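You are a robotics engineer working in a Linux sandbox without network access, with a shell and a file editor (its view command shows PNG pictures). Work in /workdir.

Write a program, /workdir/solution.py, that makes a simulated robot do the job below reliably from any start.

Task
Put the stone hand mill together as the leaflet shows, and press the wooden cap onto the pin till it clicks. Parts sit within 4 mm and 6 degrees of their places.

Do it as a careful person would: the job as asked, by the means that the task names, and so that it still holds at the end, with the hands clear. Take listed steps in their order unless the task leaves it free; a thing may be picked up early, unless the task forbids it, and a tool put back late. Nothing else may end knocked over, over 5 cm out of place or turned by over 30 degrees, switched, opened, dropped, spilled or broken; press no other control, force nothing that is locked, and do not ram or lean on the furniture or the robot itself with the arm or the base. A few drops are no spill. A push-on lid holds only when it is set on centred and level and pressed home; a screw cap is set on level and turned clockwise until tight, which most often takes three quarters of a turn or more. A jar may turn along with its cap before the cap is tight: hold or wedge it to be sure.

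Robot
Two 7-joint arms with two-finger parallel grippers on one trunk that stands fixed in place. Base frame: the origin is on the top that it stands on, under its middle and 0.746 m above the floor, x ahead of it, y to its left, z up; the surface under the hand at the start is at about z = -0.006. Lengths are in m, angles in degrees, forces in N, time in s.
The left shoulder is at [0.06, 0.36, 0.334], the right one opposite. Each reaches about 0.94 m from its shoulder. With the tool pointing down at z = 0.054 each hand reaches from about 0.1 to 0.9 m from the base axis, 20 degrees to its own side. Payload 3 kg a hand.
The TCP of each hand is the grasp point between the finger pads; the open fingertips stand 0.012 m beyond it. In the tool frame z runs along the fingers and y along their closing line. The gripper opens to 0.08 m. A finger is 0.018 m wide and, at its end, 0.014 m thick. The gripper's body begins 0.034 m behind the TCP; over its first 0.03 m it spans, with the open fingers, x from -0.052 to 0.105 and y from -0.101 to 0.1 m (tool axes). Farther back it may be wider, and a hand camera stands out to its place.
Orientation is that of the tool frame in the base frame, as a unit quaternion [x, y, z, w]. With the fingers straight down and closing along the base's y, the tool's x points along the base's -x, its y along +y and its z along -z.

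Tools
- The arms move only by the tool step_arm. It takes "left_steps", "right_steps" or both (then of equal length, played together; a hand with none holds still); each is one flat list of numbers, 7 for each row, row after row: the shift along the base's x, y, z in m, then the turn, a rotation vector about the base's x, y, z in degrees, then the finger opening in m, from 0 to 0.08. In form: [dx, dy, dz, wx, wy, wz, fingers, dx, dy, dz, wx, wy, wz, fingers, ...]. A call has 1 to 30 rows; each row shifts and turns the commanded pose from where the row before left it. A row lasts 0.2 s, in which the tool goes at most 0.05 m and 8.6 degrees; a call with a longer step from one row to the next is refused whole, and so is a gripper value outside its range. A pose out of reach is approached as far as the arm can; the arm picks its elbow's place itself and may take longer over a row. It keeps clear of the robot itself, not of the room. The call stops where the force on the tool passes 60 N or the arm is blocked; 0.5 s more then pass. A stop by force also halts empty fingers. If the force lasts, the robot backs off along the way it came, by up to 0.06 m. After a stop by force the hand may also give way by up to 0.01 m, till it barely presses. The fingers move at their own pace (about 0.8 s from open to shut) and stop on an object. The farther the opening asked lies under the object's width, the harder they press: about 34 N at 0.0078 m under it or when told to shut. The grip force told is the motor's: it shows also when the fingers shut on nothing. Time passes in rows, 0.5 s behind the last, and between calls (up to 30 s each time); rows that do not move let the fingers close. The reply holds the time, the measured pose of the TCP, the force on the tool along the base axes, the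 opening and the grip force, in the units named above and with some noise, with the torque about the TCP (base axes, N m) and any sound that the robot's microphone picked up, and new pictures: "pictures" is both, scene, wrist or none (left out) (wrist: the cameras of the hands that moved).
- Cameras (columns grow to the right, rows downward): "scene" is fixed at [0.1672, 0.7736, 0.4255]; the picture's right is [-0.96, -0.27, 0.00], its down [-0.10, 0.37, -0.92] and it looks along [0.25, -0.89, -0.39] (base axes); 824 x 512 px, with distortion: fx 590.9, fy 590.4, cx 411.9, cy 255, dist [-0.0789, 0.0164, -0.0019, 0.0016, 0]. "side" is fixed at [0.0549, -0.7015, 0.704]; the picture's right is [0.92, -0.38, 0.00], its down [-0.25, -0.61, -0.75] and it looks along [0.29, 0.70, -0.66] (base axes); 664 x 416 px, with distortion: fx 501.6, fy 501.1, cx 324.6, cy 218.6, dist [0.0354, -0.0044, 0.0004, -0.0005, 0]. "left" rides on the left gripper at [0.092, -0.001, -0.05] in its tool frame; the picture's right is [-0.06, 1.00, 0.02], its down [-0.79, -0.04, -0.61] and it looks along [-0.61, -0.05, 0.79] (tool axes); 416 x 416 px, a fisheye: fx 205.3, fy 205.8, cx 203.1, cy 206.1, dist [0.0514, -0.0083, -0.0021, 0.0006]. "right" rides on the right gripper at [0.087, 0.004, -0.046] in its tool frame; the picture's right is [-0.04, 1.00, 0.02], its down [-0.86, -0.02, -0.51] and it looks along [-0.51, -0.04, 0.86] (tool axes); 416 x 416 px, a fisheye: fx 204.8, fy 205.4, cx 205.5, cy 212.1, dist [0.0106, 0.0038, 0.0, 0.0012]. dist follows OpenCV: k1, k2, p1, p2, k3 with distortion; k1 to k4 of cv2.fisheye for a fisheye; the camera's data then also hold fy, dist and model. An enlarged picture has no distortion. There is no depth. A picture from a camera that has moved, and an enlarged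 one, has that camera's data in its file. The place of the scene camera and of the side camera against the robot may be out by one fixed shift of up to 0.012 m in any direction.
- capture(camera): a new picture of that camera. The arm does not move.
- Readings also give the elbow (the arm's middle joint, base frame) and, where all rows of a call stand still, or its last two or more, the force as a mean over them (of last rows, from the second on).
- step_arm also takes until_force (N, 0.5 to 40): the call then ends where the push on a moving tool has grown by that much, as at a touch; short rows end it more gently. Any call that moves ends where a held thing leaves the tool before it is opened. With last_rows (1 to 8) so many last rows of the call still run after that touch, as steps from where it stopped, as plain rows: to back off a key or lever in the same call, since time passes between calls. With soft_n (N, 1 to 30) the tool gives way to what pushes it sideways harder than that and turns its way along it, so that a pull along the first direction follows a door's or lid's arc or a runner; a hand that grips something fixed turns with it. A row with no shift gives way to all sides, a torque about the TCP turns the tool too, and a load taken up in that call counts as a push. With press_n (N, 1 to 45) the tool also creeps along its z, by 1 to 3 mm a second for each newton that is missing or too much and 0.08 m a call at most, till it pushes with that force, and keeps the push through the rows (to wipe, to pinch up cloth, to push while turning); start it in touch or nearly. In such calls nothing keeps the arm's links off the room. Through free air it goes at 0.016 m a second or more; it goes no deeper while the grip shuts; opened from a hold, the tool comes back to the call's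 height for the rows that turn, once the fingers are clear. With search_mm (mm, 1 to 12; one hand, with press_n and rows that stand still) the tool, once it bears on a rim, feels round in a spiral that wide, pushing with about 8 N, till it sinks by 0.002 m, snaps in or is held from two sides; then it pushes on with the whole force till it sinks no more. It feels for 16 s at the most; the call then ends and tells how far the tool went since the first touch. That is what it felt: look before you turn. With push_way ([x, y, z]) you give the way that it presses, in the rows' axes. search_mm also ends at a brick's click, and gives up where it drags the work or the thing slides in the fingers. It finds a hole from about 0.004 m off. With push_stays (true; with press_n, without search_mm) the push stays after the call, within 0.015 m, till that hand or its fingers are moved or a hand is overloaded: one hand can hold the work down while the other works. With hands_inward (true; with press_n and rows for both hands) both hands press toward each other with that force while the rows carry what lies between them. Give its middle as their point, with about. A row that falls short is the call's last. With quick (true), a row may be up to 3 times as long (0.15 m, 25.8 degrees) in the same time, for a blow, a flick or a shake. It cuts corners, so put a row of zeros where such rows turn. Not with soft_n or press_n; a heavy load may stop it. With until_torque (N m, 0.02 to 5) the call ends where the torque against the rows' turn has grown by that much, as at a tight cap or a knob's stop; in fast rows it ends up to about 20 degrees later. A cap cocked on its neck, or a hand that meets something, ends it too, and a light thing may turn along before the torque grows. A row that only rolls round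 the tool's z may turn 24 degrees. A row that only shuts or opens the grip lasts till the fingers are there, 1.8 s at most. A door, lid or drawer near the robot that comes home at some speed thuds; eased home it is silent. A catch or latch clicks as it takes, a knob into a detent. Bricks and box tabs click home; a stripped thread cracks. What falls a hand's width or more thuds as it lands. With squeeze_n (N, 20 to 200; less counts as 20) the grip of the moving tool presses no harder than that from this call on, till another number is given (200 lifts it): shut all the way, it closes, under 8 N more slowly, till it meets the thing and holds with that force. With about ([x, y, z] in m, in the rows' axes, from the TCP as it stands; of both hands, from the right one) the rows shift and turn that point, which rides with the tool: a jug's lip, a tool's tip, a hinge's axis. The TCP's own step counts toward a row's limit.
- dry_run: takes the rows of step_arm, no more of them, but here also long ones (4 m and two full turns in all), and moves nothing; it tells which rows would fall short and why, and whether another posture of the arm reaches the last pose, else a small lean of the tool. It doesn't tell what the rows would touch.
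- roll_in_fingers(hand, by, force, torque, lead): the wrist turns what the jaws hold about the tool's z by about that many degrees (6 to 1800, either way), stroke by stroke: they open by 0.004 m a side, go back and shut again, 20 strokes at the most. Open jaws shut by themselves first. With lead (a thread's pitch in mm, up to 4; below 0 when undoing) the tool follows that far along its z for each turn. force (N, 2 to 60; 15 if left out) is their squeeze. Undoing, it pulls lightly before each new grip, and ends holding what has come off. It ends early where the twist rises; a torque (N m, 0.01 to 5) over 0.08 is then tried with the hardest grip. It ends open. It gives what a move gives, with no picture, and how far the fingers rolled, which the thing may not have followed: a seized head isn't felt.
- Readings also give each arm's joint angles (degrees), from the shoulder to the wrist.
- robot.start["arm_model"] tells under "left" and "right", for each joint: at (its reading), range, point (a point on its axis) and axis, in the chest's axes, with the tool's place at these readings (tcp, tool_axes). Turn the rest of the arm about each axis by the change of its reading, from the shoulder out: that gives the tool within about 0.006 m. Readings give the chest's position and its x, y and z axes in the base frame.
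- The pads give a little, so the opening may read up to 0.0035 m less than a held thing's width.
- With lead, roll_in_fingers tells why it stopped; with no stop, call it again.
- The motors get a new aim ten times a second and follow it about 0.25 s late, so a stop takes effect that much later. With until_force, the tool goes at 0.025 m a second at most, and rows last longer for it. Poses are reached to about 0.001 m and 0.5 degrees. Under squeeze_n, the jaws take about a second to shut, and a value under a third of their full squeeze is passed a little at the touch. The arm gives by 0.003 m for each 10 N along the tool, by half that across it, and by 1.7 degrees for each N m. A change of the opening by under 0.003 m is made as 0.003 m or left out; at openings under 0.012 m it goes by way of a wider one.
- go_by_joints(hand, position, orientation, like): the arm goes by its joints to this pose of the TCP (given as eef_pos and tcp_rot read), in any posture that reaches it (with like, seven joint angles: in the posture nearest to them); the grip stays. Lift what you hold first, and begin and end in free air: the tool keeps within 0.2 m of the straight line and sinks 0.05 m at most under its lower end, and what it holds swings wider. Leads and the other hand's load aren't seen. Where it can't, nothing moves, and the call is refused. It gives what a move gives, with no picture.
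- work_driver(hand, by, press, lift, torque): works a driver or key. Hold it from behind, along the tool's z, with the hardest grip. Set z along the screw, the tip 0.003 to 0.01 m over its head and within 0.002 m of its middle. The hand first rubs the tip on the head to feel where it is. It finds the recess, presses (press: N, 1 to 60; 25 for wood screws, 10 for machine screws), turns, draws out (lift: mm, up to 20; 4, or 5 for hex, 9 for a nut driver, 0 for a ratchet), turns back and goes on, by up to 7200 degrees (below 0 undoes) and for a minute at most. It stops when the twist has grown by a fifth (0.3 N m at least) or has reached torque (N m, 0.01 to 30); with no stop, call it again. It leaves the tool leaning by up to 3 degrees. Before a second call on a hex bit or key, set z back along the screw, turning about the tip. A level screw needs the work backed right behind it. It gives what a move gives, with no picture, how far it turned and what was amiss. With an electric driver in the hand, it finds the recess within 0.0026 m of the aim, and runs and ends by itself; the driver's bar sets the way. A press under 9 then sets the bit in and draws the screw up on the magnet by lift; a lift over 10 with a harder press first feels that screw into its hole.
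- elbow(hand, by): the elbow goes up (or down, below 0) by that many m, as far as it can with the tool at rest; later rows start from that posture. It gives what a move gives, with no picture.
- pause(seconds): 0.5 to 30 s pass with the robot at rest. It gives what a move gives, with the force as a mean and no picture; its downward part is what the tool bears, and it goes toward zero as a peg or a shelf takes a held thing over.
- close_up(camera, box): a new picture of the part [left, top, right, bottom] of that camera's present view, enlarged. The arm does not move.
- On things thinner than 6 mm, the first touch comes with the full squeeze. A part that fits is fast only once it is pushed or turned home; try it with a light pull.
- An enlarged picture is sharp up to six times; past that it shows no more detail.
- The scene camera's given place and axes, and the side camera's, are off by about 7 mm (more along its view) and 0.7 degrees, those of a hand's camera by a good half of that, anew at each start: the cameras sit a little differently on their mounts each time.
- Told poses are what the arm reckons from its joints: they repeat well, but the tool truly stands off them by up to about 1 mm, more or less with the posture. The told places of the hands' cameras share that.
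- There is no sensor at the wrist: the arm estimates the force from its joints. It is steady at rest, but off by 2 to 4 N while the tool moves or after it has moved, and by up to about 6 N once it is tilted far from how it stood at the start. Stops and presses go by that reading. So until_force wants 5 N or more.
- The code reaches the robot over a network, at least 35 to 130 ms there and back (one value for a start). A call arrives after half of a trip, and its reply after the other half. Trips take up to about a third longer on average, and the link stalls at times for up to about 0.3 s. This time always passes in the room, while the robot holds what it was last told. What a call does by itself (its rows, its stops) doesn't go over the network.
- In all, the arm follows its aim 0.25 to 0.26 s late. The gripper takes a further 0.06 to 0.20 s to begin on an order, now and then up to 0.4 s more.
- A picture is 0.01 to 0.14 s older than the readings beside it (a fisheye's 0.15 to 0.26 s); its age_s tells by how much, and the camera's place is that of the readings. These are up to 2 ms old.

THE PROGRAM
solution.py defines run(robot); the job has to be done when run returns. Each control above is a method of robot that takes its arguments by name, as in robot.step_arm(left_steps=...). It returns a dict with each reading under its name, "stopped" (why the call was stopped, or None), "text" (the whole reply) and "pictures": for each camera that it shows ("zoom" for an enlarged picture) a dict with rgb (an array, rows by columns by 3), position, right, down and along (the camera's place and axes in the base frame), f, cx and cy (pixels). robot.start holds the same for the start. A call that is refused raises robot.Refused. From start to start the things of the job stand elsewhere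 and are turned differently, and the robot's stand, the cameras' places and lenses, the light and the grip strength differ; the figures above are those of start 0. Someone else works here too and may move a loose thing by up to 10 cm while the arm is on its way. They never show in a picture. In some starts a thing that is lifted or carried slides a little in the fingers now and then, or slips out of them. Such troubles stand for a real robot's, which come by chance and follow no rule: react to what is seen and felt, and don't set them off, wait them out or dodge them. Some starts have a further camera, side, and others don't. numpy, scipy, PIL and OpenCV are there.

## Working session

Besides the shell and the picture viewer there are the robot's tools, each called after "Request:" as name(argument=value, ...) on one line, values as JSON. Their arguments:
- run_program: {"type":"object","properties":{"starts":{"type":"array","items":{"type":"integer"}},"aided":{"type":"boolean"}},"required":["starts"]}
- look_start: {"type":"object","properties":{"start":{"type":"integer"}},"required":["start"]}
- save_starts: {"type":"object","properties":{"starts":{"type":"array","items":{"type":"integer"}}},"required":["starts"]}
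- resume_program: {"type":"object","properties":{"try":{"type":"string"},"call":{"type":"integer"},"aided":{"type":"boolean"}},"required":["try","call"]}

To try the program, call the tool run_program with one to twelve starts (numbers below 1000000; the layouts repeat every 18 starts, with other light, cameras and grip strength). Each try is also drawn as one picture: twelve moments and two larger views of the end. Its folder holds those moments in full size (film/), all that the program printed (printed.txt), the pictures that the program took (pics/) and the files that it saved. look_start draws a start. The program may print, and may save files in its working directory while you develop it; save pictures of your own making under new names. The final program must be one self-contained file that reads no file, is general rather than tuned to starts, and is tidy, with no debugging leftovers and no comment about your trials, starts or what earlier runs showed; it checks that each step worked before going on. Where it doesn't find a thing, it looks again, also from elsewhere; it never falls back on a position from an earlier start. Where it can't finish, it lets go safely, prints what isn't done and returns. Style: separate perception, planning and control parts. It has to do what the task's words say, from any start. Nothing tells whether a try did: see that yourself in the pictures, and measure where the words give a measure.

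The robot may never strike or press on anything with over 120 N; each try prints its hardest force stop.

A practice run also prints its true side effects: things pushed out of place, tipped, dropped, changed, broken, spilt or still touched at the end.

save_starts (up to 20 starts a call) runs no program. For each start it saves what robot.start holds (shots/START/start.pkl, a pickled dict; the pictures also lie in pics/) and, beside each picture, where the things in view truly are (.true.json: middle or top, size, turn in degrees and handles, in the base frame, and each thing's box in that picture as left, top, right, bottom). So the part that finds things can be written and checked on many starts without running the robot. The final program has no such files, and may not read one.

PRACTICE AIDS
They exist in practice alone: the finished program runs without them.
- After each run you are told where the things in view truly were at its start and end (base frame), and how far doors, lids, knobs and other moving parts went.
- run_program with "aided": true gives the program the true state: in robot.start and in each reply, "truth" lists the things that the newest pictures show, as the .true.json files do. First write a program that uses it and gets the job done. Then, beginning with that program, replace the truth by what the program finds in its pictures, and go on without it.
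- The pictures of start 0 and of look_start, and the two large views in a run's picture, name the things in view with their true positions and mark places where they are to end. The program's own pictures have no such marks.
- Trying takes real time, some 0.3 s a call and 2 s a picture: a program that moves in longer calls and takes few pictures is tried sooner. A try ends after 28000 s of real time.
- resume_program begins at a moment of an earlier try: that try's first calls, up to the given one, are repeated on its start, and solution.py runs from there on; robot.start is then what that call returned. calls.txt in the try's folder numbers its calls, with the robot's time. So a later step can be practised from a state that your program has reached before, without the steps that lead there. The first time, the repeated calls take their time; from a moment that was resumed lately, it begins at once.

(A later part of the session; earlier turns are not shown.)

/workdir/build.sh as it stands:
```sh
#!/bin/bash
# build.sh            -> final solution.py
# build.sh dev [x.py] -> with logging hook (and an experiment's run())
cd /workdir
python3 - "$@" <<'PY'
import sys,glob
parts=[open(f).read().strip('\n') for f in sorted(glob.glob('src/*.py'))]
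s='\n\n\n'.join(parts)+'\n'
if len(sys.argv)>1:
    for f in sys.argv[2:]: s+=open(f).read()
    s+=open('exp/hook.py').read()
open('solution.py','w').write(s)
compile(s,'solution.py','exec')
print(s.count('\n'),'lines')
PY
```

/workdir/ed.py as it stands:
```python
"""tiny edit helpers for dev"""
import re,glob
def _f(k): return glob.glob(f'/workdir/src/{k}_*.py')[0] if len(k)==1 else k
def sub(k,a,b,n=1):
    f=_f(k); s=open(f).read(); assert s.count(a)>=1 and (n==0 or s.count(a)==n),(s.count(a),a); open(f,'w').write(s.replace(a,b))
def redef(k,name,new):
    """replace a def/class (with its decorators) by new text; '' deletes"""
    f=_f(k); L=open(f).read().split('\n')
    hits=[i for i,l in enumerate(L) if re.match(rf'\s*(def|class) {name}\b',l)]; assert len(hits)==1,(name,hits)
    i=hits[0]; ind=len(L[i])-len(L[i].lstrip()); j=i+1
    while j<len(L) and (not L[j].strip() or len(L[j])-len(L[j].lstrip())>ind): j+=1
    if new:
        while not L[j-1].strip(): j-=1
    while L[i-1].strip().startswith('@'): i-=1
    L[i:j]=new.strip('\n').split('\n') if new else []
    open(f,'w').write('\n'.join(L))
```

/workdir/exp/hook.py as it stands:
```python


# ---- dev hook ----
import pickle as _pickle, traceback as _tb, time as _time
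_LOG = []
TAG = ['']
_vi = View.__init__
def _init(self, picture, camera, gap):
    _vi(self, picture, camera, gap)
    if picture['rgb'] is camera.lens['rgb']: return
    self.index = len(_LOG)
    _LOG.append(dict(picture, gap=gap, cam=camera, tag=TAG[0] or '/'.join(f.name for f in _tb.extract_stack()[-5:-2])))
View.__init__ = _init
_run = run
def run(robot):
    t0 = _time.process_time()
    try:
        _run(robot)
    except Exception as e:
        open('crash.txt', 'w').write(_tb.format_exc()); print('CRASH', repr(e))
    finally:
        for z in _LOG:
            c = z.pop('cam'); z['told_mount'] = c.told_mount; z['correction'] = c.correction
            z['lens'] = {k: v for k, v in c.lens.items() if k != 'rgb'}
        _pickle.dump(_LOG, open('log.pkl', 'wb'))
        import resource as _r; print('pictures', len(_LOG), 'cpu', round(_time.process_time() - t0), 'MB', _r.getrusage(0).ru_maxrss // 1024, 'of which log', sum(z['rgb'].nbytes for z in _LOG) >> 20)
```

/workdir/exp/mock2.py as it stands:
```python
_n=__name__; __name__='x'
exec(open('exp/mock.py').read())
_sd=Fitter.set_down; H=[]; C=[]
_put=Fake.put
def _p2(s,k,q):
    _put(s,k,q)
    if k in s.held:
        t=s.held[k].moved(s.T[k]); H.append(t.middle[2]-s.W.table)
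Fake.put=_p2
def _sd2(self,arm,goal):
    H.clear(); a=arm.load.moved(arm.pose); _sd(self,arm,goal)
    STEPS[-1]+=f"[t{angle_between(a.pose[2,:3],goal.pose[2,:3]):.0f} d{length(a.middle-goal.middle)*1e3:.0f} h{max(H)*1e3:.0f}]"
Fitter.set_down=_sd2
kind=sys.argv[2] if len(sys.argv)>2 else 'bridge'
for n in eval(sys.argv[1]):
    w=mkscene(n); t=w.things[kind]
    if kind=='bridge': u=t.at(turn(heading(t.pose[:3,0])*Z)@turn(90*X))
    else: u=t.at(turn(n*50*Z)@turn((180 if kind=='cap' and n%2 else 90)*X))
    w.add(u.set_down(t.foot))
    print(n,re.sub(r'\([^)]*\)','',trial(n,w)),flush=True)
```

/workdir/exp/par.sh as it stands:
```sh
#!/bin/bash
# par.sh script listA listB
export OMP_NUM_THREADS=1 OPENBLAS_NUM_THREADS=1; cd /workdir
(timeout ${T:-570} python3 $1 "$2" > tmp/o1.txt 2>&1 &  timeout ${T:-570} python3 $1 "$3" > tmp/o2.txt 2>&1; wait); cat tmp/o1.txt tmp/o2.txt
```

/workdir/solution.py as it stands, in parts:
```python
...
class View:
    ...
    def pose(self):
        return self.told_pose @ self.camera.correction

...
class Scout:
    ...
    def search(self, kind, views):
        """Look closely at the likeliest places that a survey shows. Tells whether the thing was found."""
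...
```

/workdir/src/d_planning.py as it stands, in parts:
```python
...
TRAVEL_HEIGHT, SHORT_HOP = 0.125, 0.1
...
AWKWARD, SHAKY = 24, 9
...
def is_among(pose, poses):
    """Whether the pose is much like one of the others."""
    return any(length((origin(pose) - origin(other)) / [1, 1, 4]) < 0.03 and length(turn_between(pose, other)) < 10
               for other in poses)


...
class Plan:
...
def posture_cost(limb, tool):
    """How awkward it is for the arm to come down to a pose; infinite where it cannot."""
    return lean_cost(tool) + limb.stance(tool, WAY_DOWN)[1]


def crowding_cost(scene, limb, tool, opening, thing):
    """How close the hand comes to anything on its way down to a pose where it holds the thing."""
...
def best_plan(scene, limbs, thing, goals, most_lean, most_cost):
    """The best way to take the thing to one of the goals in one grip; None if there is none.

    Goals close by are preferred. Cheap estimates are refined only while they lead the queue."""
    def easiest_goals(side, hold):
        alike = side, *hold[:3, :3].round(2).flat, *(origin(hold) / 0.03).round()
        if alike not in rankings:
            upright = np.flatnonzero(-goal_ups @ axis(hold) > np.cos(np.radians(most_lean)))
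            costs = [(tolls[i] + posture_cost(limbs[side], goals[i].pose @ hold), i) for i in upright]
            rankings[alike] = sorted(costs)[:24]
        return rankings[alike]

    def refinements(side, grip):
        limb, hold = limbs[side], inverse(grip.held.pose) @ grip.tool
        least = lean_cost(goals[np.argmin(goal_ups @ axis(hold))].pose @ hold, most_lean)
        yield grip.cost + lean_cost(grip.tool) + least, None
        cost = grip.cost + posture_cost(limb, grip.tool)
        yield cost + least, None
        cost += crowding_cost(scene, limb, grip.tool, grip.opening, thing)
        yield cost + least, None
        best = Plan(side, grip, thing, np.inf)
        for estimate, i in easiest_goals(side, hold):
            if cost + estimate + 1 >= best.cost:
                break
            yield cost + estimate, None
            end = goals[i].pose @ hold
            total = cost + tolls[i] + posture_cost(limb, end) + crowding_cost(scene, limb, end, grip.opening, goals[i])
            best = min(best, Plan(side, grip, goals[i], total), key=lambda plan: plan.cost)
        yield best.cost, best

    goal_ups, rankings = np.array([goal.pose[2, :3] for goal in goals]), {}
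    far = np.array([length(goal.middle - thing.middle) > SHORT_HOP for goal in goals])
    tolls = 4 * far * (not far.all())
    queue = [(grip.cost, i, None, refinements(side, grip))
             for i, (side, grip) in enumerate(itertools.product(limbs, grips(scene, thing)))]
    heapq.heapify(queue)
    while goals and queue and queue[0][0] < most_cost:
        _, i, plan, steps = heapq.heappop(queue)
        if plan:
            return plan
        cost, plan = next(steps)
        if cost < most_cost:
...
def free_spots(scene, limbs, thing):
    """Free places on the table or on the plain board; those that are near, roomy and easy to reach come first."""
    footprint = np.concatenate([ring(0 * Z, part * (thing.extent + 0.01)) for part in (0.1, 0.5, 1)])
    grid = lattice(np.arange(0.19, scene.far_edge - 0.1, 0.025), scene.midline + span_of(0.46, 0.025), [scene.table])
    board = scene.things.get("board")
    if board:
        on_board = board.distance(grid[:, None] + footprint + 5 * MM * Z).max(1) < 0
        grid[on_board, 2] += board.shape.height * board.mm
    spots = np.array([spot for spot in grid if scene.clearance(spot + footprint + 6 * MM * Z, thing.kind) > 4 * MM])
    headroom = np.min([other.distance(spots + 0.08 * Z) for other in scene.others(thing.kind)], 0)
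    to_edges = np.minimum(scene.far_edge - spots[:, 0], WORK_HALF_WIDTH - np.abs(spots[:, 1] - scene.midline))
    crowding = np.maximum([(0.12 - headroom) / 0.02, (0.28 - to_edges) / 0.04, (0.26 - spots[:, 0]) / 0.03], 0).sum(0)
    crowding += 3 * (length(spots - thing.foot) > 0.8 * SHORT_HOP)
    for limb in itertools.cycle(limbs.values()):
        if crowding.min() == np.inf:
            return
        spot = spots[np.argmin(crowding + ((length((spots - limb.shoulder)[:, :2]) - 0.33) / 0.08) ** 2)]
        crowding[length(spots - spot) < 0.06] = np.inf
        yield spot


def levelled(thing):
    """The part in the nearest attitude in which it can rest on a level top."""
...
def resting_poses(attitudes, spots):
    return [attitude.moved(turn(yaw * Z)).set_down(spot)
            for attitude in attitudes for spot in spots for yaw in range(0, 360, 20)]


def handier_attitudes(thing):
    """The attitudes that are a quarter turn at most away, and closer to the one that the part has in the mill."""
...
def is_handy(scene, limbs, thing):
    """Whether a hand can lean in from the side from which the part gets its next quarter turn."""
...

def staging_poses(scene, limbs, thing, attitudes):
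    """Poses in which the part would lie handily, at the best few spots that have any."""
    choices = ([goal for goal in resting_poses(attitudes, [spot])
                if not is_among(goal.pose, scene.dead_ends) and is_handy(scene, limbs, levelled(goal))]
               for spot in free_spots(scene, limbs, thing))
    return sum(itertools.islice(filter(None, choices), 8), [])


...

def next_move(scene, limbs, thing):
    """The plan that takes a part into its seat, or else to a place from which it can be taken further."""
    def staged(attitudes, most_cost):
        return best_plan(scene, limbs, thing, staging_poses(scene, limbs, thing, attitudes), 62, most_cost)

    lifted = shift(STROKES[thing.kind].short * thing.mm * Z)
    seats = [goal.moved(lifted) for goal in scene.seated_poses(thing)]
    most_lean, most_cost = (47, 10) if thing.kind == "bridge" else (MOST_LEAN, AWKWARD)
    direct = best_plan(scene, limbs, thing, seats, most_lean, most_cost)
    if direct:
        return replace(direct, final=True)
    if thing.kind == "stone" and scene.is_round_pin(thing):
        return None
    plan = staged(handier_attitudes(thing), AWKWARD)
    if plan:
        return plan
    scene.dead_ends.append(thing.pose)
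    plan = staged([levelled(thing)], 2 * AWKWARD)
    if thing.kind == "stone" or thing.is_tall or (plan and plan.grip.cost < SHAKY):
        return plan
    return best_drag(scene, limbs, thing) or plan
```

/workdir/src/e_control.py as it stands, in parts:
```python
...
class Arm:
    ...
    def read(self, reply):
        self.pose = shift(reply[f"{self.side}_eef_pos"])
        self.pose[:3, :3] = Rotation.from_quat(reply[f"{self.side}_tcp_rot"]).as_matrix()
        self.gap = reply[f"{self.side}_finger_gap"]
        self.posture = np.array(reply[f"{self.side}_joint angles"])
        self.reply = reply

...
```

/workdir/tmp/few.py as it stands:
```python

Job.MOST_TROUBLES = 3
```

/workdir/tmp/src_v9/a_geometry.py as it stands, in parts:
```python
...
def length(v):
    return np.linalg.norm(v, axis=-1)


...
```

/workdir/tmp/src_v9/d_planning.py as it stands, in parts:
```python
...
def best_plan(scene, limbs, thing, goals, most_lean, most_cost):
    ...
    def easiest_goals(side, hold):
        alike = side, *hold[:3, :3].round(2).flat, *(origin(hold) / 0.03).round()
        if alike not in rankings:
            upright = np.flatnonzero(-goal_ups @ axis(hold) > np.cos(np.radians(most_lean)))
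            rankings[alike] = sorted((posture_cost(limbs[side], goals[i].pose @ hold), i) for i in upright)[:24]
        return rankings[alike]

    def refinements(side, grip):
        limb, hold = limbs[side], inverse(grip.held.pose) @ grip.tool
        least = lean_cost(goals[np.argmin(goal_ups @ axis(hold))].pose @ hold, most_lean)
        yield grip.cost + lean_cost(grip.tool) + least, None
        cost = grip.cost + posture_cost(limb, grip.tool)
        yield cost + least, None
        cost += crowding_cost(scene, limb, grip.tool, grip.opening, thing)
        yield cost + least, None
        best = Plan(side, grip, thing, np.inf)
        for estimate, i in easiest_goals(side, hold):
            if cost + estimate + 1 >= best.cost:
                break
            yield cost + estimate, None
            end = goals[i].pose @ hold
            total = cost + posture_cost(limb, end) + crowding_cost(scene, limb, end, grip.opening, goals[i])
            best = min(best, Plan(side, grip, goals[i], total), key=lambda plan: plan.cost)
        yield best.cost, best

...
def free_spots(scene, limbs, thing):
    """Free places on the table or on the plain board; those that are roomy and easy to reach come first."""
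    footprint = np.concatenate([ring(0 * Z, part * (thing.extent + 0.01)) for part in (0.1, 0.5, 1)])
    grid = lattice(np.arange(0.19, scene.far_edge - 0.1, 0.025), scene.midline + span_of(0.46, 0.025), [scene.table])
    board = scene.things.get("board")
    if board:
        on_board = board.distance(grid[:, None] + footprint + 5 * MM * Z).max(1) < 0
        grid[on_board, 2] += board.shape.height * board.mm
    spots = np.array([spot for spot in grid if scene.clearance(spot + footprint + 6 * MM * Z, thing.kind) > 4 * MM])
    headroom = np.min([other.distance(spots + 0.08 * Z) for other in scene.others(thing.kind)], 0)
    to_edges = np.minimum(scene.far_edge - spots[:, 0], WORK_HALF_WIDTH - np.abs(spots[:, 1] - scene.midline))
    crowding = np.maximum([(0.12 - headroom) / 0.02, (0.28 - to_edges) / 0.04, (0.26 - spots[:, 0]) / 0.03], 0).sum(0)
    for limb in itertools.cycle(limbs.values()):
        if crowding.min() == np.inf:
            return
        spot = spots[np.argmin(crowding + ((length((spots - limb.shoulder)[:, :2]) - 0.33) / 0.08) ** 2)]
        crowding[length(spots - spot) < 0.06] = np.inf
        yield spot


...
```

```bash
cd /workdir && python3 - <<'EOF'
exec(open('ed.py').read())
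sub('d','''            costs = [(tolls[i] + posture_cost(limbs[side], goals[i].pose @ hold), i) for i in upright]
            rankings[alike] = sorted(costs)[:24]
''','''            rankings[alike] = sorted((posture_cost(limbs[side], goals[i].pose @ hold), i) for i in upright)[:24]
''')
sub('d','''            total = cost + tolls[i] + posture_cost(limb, end) + crowding_cost(''','''            total = cost + posture_cost(limb, end) + crowding_cost(''')
sub('d','''    far = np.array([length(goal.middle - thing.middle) > SHORT_HOP for goal in goals])
    tolls = 4 * far * (not far.all())
''','')
sub('d','''    Goals close by are preferred. Cheap estimates''','''    Cheap estimates''')
sub('d','''    crowding += 3 * (length(spots - thing.foot) > 0.8 * SHORT_HOP)
''','')
sub('d','''those that are near, roomy and easy''','''those that are roomy and easy''')
redef('d','staging_poses','''def staging_poses(scene, limbs, thing, attitudes, reach):
    """Poses in which the part would lie handily, at the best few spots within reach that have any."""
    choices = ([goal for goal in resting_poses(attitudes, [spot])
                if not is_among(goal.pose, scene.dead_ends) and is_handy(scene, limbs, levelled(goal))]
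               for spot in free_spots(scene, limbs, thing) if length(spot - thing.foot) < reach)
    return sum(itertools.islice(filter(None, choices), 8), [])
''')
sub('d','''    def staged(attitudes, most_cost):
        return best_plan(scene, limbs, thing, staging_poses(scene, limbs, thing, attitudes), 62, most_cost)
''','''    def staged(attitudes, most_cost, reach=np.inf):
        return best_plan(scene, limbs, thing, staging_poses(scene, limbs, thing, attitudes, reach), 62, most_cost)
''')
sub('d','''    plan = staged(handier_attitudes(thing), AWKWARD)
    if plan:
''','''
    # A part is best turned over low above the table, so it is first carried as it is to where there is room for that.
    plan = staged(handier_attitudes(thing), AWKWARD, SHORT_HOP)
    if plan is None and scene.dead_ends:
        plan = staged(handier_attitudes(thing), AWKWARD)
    if plan:
''')
EOF
./build.sh; awk 'length>120{print FILENAME":"FNR}' src/*.py; exp/par.sh exp/mock2.py "range(9)" "range(9,18)" 2>&1 | cut -c1-220
```

```text
2222 lines
0 pL sR sR bR[t0 d556 h145] bR[t90 d1 h91] bR[t90 d62 h115] bR cR hL | The mill is assembled. | [] 128p 390c 55s
1 pL sR sR bR[t0 d140 h135] bR[t90 d706 h241] bL[t90 d62 h91] bR cL hL | The mill is assembled. | [] 128p 394c 87s
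2 pL sR sR bL[t0 d650 h141] bL[t90 d205 h194] bL[t90 d65 h94] bR cL hL | The mill is assembled. | ['r edge@raise_hands', 'r edge@find_base/park'] 128p 399c 47s
3 pL sR sR bR[t0 d127 h139] bR[t90 d694 h239] bL[t90 d61 h89] bR cR hR | The mill is assembled. | [] 128p 393c 65s
4 pR sR sR bL[t0 d648 h161] bL[t90 d211 h191] bL[t90 d62 h116] bR cL hL | The mill is assembled. | [] 128p 400c 136s
5 pL sR sR bR[t0 d619 h160] bL[t90 d3 h94] bL[t90 d64 h94] bR cL hR | The mill is assembled. | ['r edge@raise_hands', 'r edge@find_base'] 128p 402c 22s
6 pL sR sR bR[t0 d174 h142] bR[t90 d388 h163] bL[t90 d60 h88] bL cL hR | The mill is assembled. | [] 128p 389c 105s
9 pL sR sR bL[t0 d790 h169] bL[t90 d92 h104] bR[t90 d65 h94] bL cR hR | The mill is assembled. | [] 128p 397c 51s
10 pR sL sL bR[t0 d109 h61] bR[t90 d626 h192] bR[t90 d63 h92] bR cR hL[t4 d625 h146] hL | The mill is assembled. | [] 135p 424c 95s
11 pR sR sR bR[t0 d54 h135] bR[t90 d723 h242] bL[t90 d63 h92] bR cL hR | The mill is assembled. | [] 128p 389c 59s
12 pR sR sR bR[t0 d208 h135] bR[t90 d75 h90] bL[t90 d62 h115] bR cR hR | The mill is assembled. | [] 128p 390c 50s
13 pL sR sR bL[t0 d616 h155] bL[t90 d211 h190] bL[t90 d61 h90] bR cL hL | The mill is assembled. | [] 128p 397c 68s
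14 pL sR sR bL[t0 d676 h145] bL[t90 d218 h190] bL[t90 d62 h90] bR cL hR | The mill is assembled. | [] 128p 400c 46s
15 pL sR sR bL[t0 d537 h137] bL[t90 d126 h188] bL[t90 d60 h138] bR cL hL | The mill is assembled. | [] 128p 399c 91s
16 pR sR sR bR[t90 d70 h91] bR[t90 d62 h91] bL cR hL | The mill is assembled. | [] 121p 358c 25s
17 pR sL sL bR[t0 d545 h142] bR[t90 d1 h91] bR[t90 d62 h91] bL cR hL | The mill is assembled. | [] 128p 412c 37s
```

```bash
cd /workdir && pkill -f mock2.py; python3 - <<'EOF'
import re
exec(open('ed.py').read())
old=open('tmp/src_v9/d_planning.py').read()
def take(name): return re.search(rf'^def {name}\(.*?(?=^\S|\Z)',old,re.S|re.M).group(0).rstrip('\n')+'\n'
new=open('src/d_planning.py').read()
for name in ('staging_poses','next_move'):
    cur=re.search(rf'^def {name}\(.*?(?=^\S|\Z)',new,re.S|re.M).group(0).rstrip('\n')+'\n'
    new=new.replace(cur,take(name))
open('src/d_planning.py','w').write(new)
sub('d','''            rankings[alike] = sorted((posture_cost(limbs[side], goals[i].pose @ hold), i) for i in upright)[:24]
''','''            costs = [(tolls[i] + posture_cost(limbs[side], goals[i].pose @ hold), i) for i in upright]
            rankings[alike] = sorted(costs)[:24]
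''')
sub('d','''            total = cost + posture_cost(limb, end) + crowding_cost(''','''            total = cost + tolls[i] + posture_cost(limb, end) + crowding_cost(''')
sub('d','''    goal_ups, rankings = np.array([goal.pose[2, :3] for goal in goals]), {}
''','''    goal_ups, rankings = np.array([goal.pose[2, :3] for goal in goals]), {}
    far = np.array([length(goal.middle - thing.middle) > SHORT_HOP for goal in goals])
    tolls = 4 * far * (not far.all())
''')
sub('d','''    Cheap estimates are refined only while they lead the queue."""''','''    Goals close by are preferred. Cheap estimates are refined only while they lead the queue."""''')
EOF
./build.sh; diff tmp/final_v9.py solution.py | grep '^>' | cut -c1-130; exp/par.sh exp/mock2.py "range(9)" "range(9,18)" 2>&1 | cut -c1-150
```

```text
2221 lines
>         starts += [thing.moved(shift(-depth * MM * Z)) for depth in range(12, 37, 6)]
> TRAVEL_HEIGHT, SHORT_HOP = 0.125, 0.1
> def crossing(scene, limb, posture, goal, carried, sink=0.0, low=False):
>     lower than the goal the hand is to go later. A low way stays near the table where there is ample room.
>     Gives None if there is no such way."""
>                    np.inf if low else apply(tool, points)[:, 2].min() - scene.free_height + 0.022)
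>     for level in range(-3 if low else 0, 10):
>         floor = scene.free_height + 0.025 * level
>         needed = 0.02 if level < 0 else min(room(first) - 2 * MM, room(last) - 2 * MM, 0.012)
>     Goals close by are preferred. Cheap estimates are refined only while they lead the queue."""
>             costs = [(tolls[i] + posture_cost(limbs[side], goals[i].pose @ hold), i) for i in upright]
>             rankings[alike] = sorted(costs)[:24]
>             total = cost + tolls[i] + posture_cost(limb, end) + crowding_cost(scene, limb, end, grip.opening, goals[i])
>     far = np.array([length(goal.middle - thing.middle) > SHORT_HOP for goal in goals])
>     tolls = 4 * far * (not far.all())
>             low = arm.load is not None and length(origin(goal) - origin(arm.pose)) < 1.3 * SHORT_HOP
>             postures = crossing(self.scene, arm.limb, arm.posture, goal, arm.carried(), sink, low)
>         self.sees_load(arm)
>         held = levelled(arm.load.moved(arm.pose))
0 pL sR sR bL[t90 d555 h216] bR[t90 d62 h115] bR cR hL | The mill is assembled. | [] 121p 364c 42s
1 pL sR sR bL[t90 d511 h191] bL[t90 d95 h91] bR cL hL | The mill is assembled. | [] 121p 367c 69s
2 pL sR sR bL[t90 d445 h169] bL[t90 d65 h94] bR cL hL | The mill is assembled. | ['r edge@raise_hands', 'r edge@find_base/park'] 121p 370c 31s
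3 pL sR sR bR[t0 d95 h134] bR[t90 d716 h239] bL[t90 d61 h89] bR cR hR | The mill is assembled. | [] 127p 391c 48s
4 pR sR sR bL[t90 d469 h166] bL[t90 d62 h116] bR cL hL | The mill is assembled. | [] 121p 370c 28s
5 pL sR sR bR[t0 d619 h160] bL[t90 d3 h94] bL[t90 d64 h94] bR cL hR | The mill is assembled. | ['r edge@raise_hands', 'r edge@find_base'] 128p 402c 35
6 pL sR sR bR[t0 d174 h142] bR[t90 d388 h163] bL[t90 d60 h88] bL cL hR | The mill is assembled. | [] 128p 389c 63s
7 pL sR sR bL[t90 d73 h91] bR[t90 d62 h91] bL cL hL | The mill is assembled. | ['r edge@raise_hands', 'r edge@find_base/park'] 121p 366c 51s
8 pR sR sR bR[t90 d590 h196] bR[t90 d65 h94] bR cR hL | The mill is assembled. | [] 121p 359c 37s
9 pL sR sR bR[t90 d647 h234] bL[t90 d65 h94] bR cR hR | The mill is assembled. | [] 121p 362c 30s
10 pR sL sL bR[t90 d580 h197] bR[t90 d63 h92] bR cR hL[t4 d625 h146] hL | The mill is assembled. | [] 128p 396c 44s
11 pR sR sR bR[t0 d54 h135] bR[t90 d723 h242] bL[t90 d63 h92] bR cL hR | The mill is assembled. | [] 128p 389c 46s
12 pR sR sR bR[t90 d220 h190] bL[t90 d724 h215] bR cR hR | The mill is assembled. | [] 121p 361c 39s
13 pL sR sR bL[t0 d616 h155] bL[t90 d211 h190] bL[t90 d61 h90] bR cL hL | The mill is assembled. | [] 128p 397c 59s
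14 pL sR sR bR[t90 d654 h215] bL[t90 d62 h90] bL cL hR | The mill is assembled. | [] 121p 365c 31s
15 pL sR sR bR[t90 d254 h188] bR[t90 d60 h88] bR cL hL | The mill is assembled. | [] 121p 364c 32s
16 pR sR sR bR[t90 d87 h91] bR[t90 d62 h116] bL cR hL | The mill is assembled. | [] 121p 356c 27s
17 pR sL sL bR[t90 d545 h191] bR[t90 d62 h91] bL cR hL | The mill is assembled. | [] 121p 384c 38s
```

```bash
cd /workdir && ./build.sh && cp solution.py tmp/final_v10.py && rm -rf tmp/src_v10 && cp -r src tmp/src_v10 && awk 'length>120{print FILENAME":"FNR}' src/*.py; printf '\nJob.MOST_TROUBLES = 6\n' > tmp/few.py && ./build.sh dev exp/trace.py tmp/few.py; grep -l "lean [3-6][0-9]>[3-6][0-9] stage" runs/0[34]*/trace.txt | tr '\n' ' '
```

```text
2221 lines
2320 lines
runs/030_start73/trace.txt runs/030_start79/trace.txt runs/034_start78/trace.txt runs/034_start82/trace.txt runs/035_start5/trace.txt runs/036_start17/trace.txt runs/037_start100/trace.txt runs/037_start103/trace.txt runs/037_start107/trace.txt runs/037_start78/trace.txt runs/038_start113/trace.txt runs/038_start114/trace.txt runs/038_start115/trace.txt runs/038_start118/trace.txt runs/040_start100/trace.txt runs/040_start101/trace.txt runs/040_start102/trace.txt runs/040_start107/trace.txt runs/040_start108/trace.txt runs/040_start109/trace.txt runs/045_start105/trace.txt runs/045_start107/trace.txt runs/045_start111/trace.txt runs/045_start113/trace.txt runs/045_start119/trace.txt runs/047_start131/trace.txt 
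```

Request:
run_program(starts=[131,5,113,101])

```text
start 131: the program ran to its end; ended at 830 s after 510 calls; force stops 0; side effects: none; picture: runs/049_start131/film.png
truly, at the start (base frame, m): stone mill base middle [0.276, 0.0, 0.028], turned -98.0 degrees; steel pivot pin middle [0.331, -0.194, 0.043], turned 146.0 degrees; upper millstone middle [0.249, 0.266, 0.024], turned 150.0 degrees; wooden bridge middle [0.412, -0.35, 0.008], turned -86.0 degrees; wooden mill handle middle [0.42, -0.226, 0.046], turned 100.0 degrees; wooden pin cap middle [0.345, -0.364, 0.009], turned -66.0 degrees; hand mill leaflet middle [0.53, 0.037, 0.13], turned -83.0 degrees; beech socket board middle [0.287, -0.246, 0.01], turned -85.0 degrees
truly, at the end (base frame, m): stone mill base middle [0.276, 0.0, 0.028], turned -98.0 degrees; steel pivot pin middle [0.276, 0.0, 0.068], turned 153.0 degrees; upper millstone middle [0.275, 0.0, 0.068], turned 74.0 degrees; wooden bridge middle [0.276, 0.0, 0.083], turned -106.0 degrees; wooden mill handle middle [0.225, 0.014, 0.11], turned 133.0 degrees; wooden pin cap middle [0.276, 0.0, 0.106], turned -62.0 degrees
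Trouble: the bridge slipped out of the fingers.
The mill is assembled.
pictures 124 cpu 180 MB 473 of which log 61

start 5: the program ran to its end; ended at 1012 s after 630 calls; force stops 0; side effects: none; picture: runs/049_start5/film.png
truly, at the start (base frame, m): stone mill base middle [0.276, 0.0, 0.028], turned -98.0 degrees; steel pivot pin middle [0.331, -0.194, 0.043], turned 146.0 degrees; upper millstone middle [0.249, 0.266, 0.024], turned 150.0 degrees; wooden bridge middle [0.407, -0.352, 0.008], turned -93.0 degrees; wooden mill handle middle [0.42, -0.226, 0.046], turned 100.0 degrees; wooden pin cap middle [0.345, -0.364, 0.009], turned -66.0 degrees; hand mill leaflet middle [0.53, 0.037, 0.13], turned -83.0 degrees; square beech board middle [0.264, 0.28, 0.002], turned -69.0 degrees
truly, at the end (base frame, m): stone mill base middle [0.276, 0.0, 0.028], turned -98.0 degrees; steel pivot pin middle [0.276, -0.001, 0.068], turned 151.0 degrees; upper millstone middle [0.276, 0.001, 0.068], turned 47.0 degrees; wooden bridge middle [0.276, 0.0, 0.083], turned 47.0 degrees; wooden mill handle middle [0.237, 0.037, 0.11], turned 167.0 degrees; wooden pin cap middle [0.276, -0.001, 0.106], turned -56.0 degrees
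Trouble: the bridge is no longer where it was.
The mill is assembled.
pictures 149 cpu 254 MB 383 of which log 72

start 113: the program ran to its end; ended at 1236 s after 761 calls; force stops 0; side effects: none; picture: runs/049_start113/film.png
truly, at the start (base frame, m): stone mill base middle [0.276, 0.0, 0.028], turned -98.0 degrees; steel pivot pin middle [0.331, -0.194, 0.043], turned 146.0 degrees; upper millstone middle [0.249, 0.266, 0.024], turned 150.0 degrees; wooden bridge middle [0.409, -0.35, 0.008], turned -91.0 degrees; wooden mill handle middle [0.42, -0.226, 0.046], turned 100.0 degrees; wooden pin cap middle [0.345, -0.364, 0.009], turned -66.0 degrees; hand mill leaflet middle [0.53, 0.037, 0.13], turned -83.0 degrees; beech socket board middle [0.287, -0.246, 0.01], turned -85.0 degrees; square beech board middle [0.264, 0.28, 0.002], turned -69.0 degrees
truly, at the end (base frame, m): stone mill base middle [0.276, 0.0, 0.028], turned -98.0 degrees; steel pivot pin middle [0.276, -0.001, 0.068], turned 153.0 degrees; upper millstone middle [0.275, 0.0, 0.068], turned 54.0 degrees; wooden bridge middle [0.276, 0.0, 0.083], turned 54.0 degrees; wooden mill handle middle [0.232, 0.031, 0.11], turned 155.0 degrees; wooden pin cap middle [0.276, -0.001, 0.106], turned -60.0 degrees
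Trouble: the bridge slipped out of the fingers.
Trouble: the bridge is no longer where it was.
The mill is assembled.
pictures 171 cpu 582 MB 500 of which log 83

start 101: the program ran to its end; ended at 673 s after 438 calls; force stops 0; side effects: none; picture: runs/049_start101/film.png
truly, at the start (base frame, m): stone mill base middle [0.294, 0.01, 0.023], turned -90.0 degrees; steel pivot pin middle [0.416, -0.241, 0.037], turned -62.0 degrees; upper millstone middle [0.301, 0.272, 0.019], turned -49.0 degrees; wooden bridge middle [0.421, -0.406, 0.009], turned -87.0 degrees; wooden mill handle middle [0.356, -0.317, 0.051], turned 125.0 degrees; wooden pin cap middle [0.199, -0.291, 0.005], turned 81.0 degrees; hand mill leaflet middle [0.604, -0.012, 0.126], turned -90.0 degrees; square beech board middle [0.296, 0.273, -0.002], turned -74.0 degrees; beech socket board middle [0.356, -0.268, 0.006], turned -111.0 degrees
truly, at the end (base frame, m): stone mill base middle [0.294, 0.009, 0.023], turned -90.0 degrees; steel pivot pin middle [0.294, 0.009, 0.062], turned -5.0 degrees; upper millstone middle [0.294, 0.01, 0.062], turned -136.0 degrees; wooden bridge middle [0.294, 0.009, 0.077], turned 45.0 degrees; wooden mill handle middle [0.33, -0.027, 0.102], turned 156.0 degrees; wooden pin cap middle [0.294, 0.009, 0.098], turned 49.0 degrees
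The mill is assembled.
pictures 105 cpu 136 MB 397 of which log 51
```

```bash
cd /workdir && cp tmp/final_v10.py solution.py; for s in 131 5 113; do echo == $s; grep "choose.*bridge\|!!\|identify bridge\|find_board board" runs/049_start$s/trace.txt | cut -c1-170; done; grep -h "stop\|SWIVEL\|refused" runs/049_*/trace.txt | grep -v "until_force\|press_n" | cut -c1-220 | head
```

```text
== 131
[117s c72 p19]   identify bridge([ 412.1 -348.5    8.1] y95 t89.6 q0.79) 3.3s
[219s c139 p37]   find_board board([495.  341.4   2.3] y6 t0.0 q0.44) 5.8s
[431s c269 p67]   choose Plan(right cost 1.0 grip 0.3 lean 0>0 stage -> bridge([190.  175.2   7.6] y35 t90.0 q0.79)) 15.2s
[483s c290 p70] !! the bridge slipped out of the fingers
[525s c329 p80]   find_board board([264.  278.4   1.9] y21 t0.0 q0.68) 7.2s
[563s c340 p83]   identify bridge([182.5 161.9  13.3] y-131 t8.5 q0.86) 4.8s
[580s c350 p86]   choose Plan(right cost 3.9 grip 1.0 lean 11>3 final -> bridge([275.1   0.   87.8] y-106 t0.1 q0.86)) 1.4s
== 5
[111s c73 p19]   identify bridge([ 406.4 -352.4    7.8] y88 t91.1 q0.83) 3.1s
[207s c142 p37]   find_board board([264.  279.7   1.2] y21 t0.0 q0.50) 5.8s
[410s c274 p67]   choose Plan(right cost 1.4 grip 0.3 lean 0>0 stage -> bridge([290.  259.3  16.5] y88 t90.0 q0.83)) 14.4s
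[438s c280 p68] !! the bridge is no longer where it was
[452s c291 p74]   identify bridge([ 411.1 -400.4   -8.7] y88 t67.0 q0.29) 8.5s
[526s c338 p87]   identify bridge([ 406.6 -443.5    7.7] y89 t90.7 q0.88) 4.2s
[544s c349 p90]   choose Plan(right cost 2.5 grip 0.3 lean 0>0 stage -> bridge([ 390.  -456.3    6.9] y49 t90.0 q0.88)) 41.6s
[622s c387 p97]   identify bridge([ 390.4 -455.7    7.9] y48 t90.9 q0.85) 4.7s
[622s c387 p97]   choose Plan(right cost 18.6 grip 2.4 lean 44>46 stage -> bridge([340.  463.7  40.3] y121 t90.0 q0.85)) 11.3s
[701s c429 p104]   identify bridge([340.8 465.1  40.6] y172 t89.8 q0.89) 4.5s
[701s c429 p104]   choose Plan(left cost 12.7 grip 1.0 lean 44>46 stage -> bridge([340.  463.7   5.8] y-20 t0.0 q0.89)) 7.3s
[775s c470 p111]   identify bridge([340.6 463.6   6.1] y-20 t179.7 q0.82) 4.2s
[775s c470 p111]   choose Plan(left cost 6.5 grip 2.7 lean 0>0 final -> bridge([275.7  -0.1  87. ] y-133 t179.9 q0.82)) 1.7s
== 113
[65s c58 p13]   find_board board([264.  277.8   1.7] y21 t0.0 q0.59) 6.8s
[191s c131 p34]   identify bridge([ 409.3 -349.8    8.1] y89 t90.8 q0.82) 3.7s
[415s c276 p67]   choose Plan(right cost 1.6 grip 0.3 lean 0>0 stage -> bridge([ 390.  -467.2    7.4] y49 t90.0 q0.82)) 13.9s
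[480s c315 p74]   identify bridge([ 390.  -467.4    8.2] y49 t90.8 q0.86) 4.2s
[480s c315 p74]   choose Plan(right cost 18.2 grip 2.7 lean 44>46 stage -> bridge([340.  452.8  40.9] y69 t90.0 q0.86)) 9.4s
[515s c329 p76] !! the bridge slipped out of the fingers
[528s c341 p79]   identify bridge([ 390.8 -466.7    8.2] y50 t90.7 q0.85) 4.4s
[548s c353 p82]   choose Plan(right cost 18.2 grip 2.7 lean 44>46 stage -> bridge([340.  452.8  40.9] y179 t90.0 q0.85)) 9.6s
[623s c397 p89]   identify bridge([341.6 456.3  41.7] y-59 t89.9 q0.90) 4.6s
[623s c397 p89]   choose Plan(left cost 7.2 grip 0.4 lean 33>33 stage -> bridge([340.  452.8  40.9] y-79 t90.0 q0.90)) 166.9s
[705s c435 p96]   identify bridge([340.2 453.2  41.8] y-54 t89.8 q0.89) 3.9s
[705s c435 p96]   choose Plan(left cost 10.4 grip 0.4 lean 33>33 stage -> bridge([290.  273.9  50.5] y126 t90.0 q0.89)) 167.1s
[786s c472 p103]   identify bridge([290.4 273.8  52.4] y-56 t90.1 q0.94) 4.9s
[786s c472 p103]   choose Plan(left cost 11.8 grip 0.6 lean 44>46 stage -> bridge([290.  273.9  16. ] y-58 t0.0 q0.94)) 5.3s
[857s c512 p110]   identify bridge([290.6 273.5  17.8] y-58 t0.2 q0.89) 5.1s
[857s c512 p110]   choose Plan(right cost 2.6 grip 0.6 lean 0>0 final -> bridge([275.3  -0.5  87.4] y-126 t0.0 q0.89)) 0.8s
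[876s c522 p111] !! the bridge is no longer where it was
[897s c537 p117]   identify bridge([263.3 250.2  34.6] y115 t97.6 q0.28) 9.9s
[941s c575 p127]   find_board board([264.  280.8   1.7] y21 t0.0 q0.69) 7.4s
[980s c587 p130]   identify bridge([227.9 272.5  17.6] y117 t179.9 q0.91) 4.9s
[997s c597 p133]   choose Plan(right cost 3.9 grip 1.0 lean 0>0 final -> bridge([275.5  -0.7  87.5] y54 t179.8 q0.91)) 0.9s
[1012s c603 p133] !! refused it found no way there; nothing moved
[516s c329 p76]     r  ask [ 0.  0. 22.] err [-0.1  0.   0.2] z 47.4 F [-0.8 -1.3 -2.6] gap 0.0  stopped in row 3 (right hand): the held thing left the tool
[1012s c603 p133] !! refused it found no way there; nothing moved
[485s c290 p70]     r  ask [  0.   -0.1 -89.9] err [ 0.5  0.3 -0.2] z 51.4 F [-0.7 -0.7 -1. ] gap 0.0  stopped in row 6 (right hand): the held thing left the tool
```

```bash
cd /workdir && ./build.sh && cmp solution.py tmp/final_v10.py && echo same
```

```text
2221 lines
same
```

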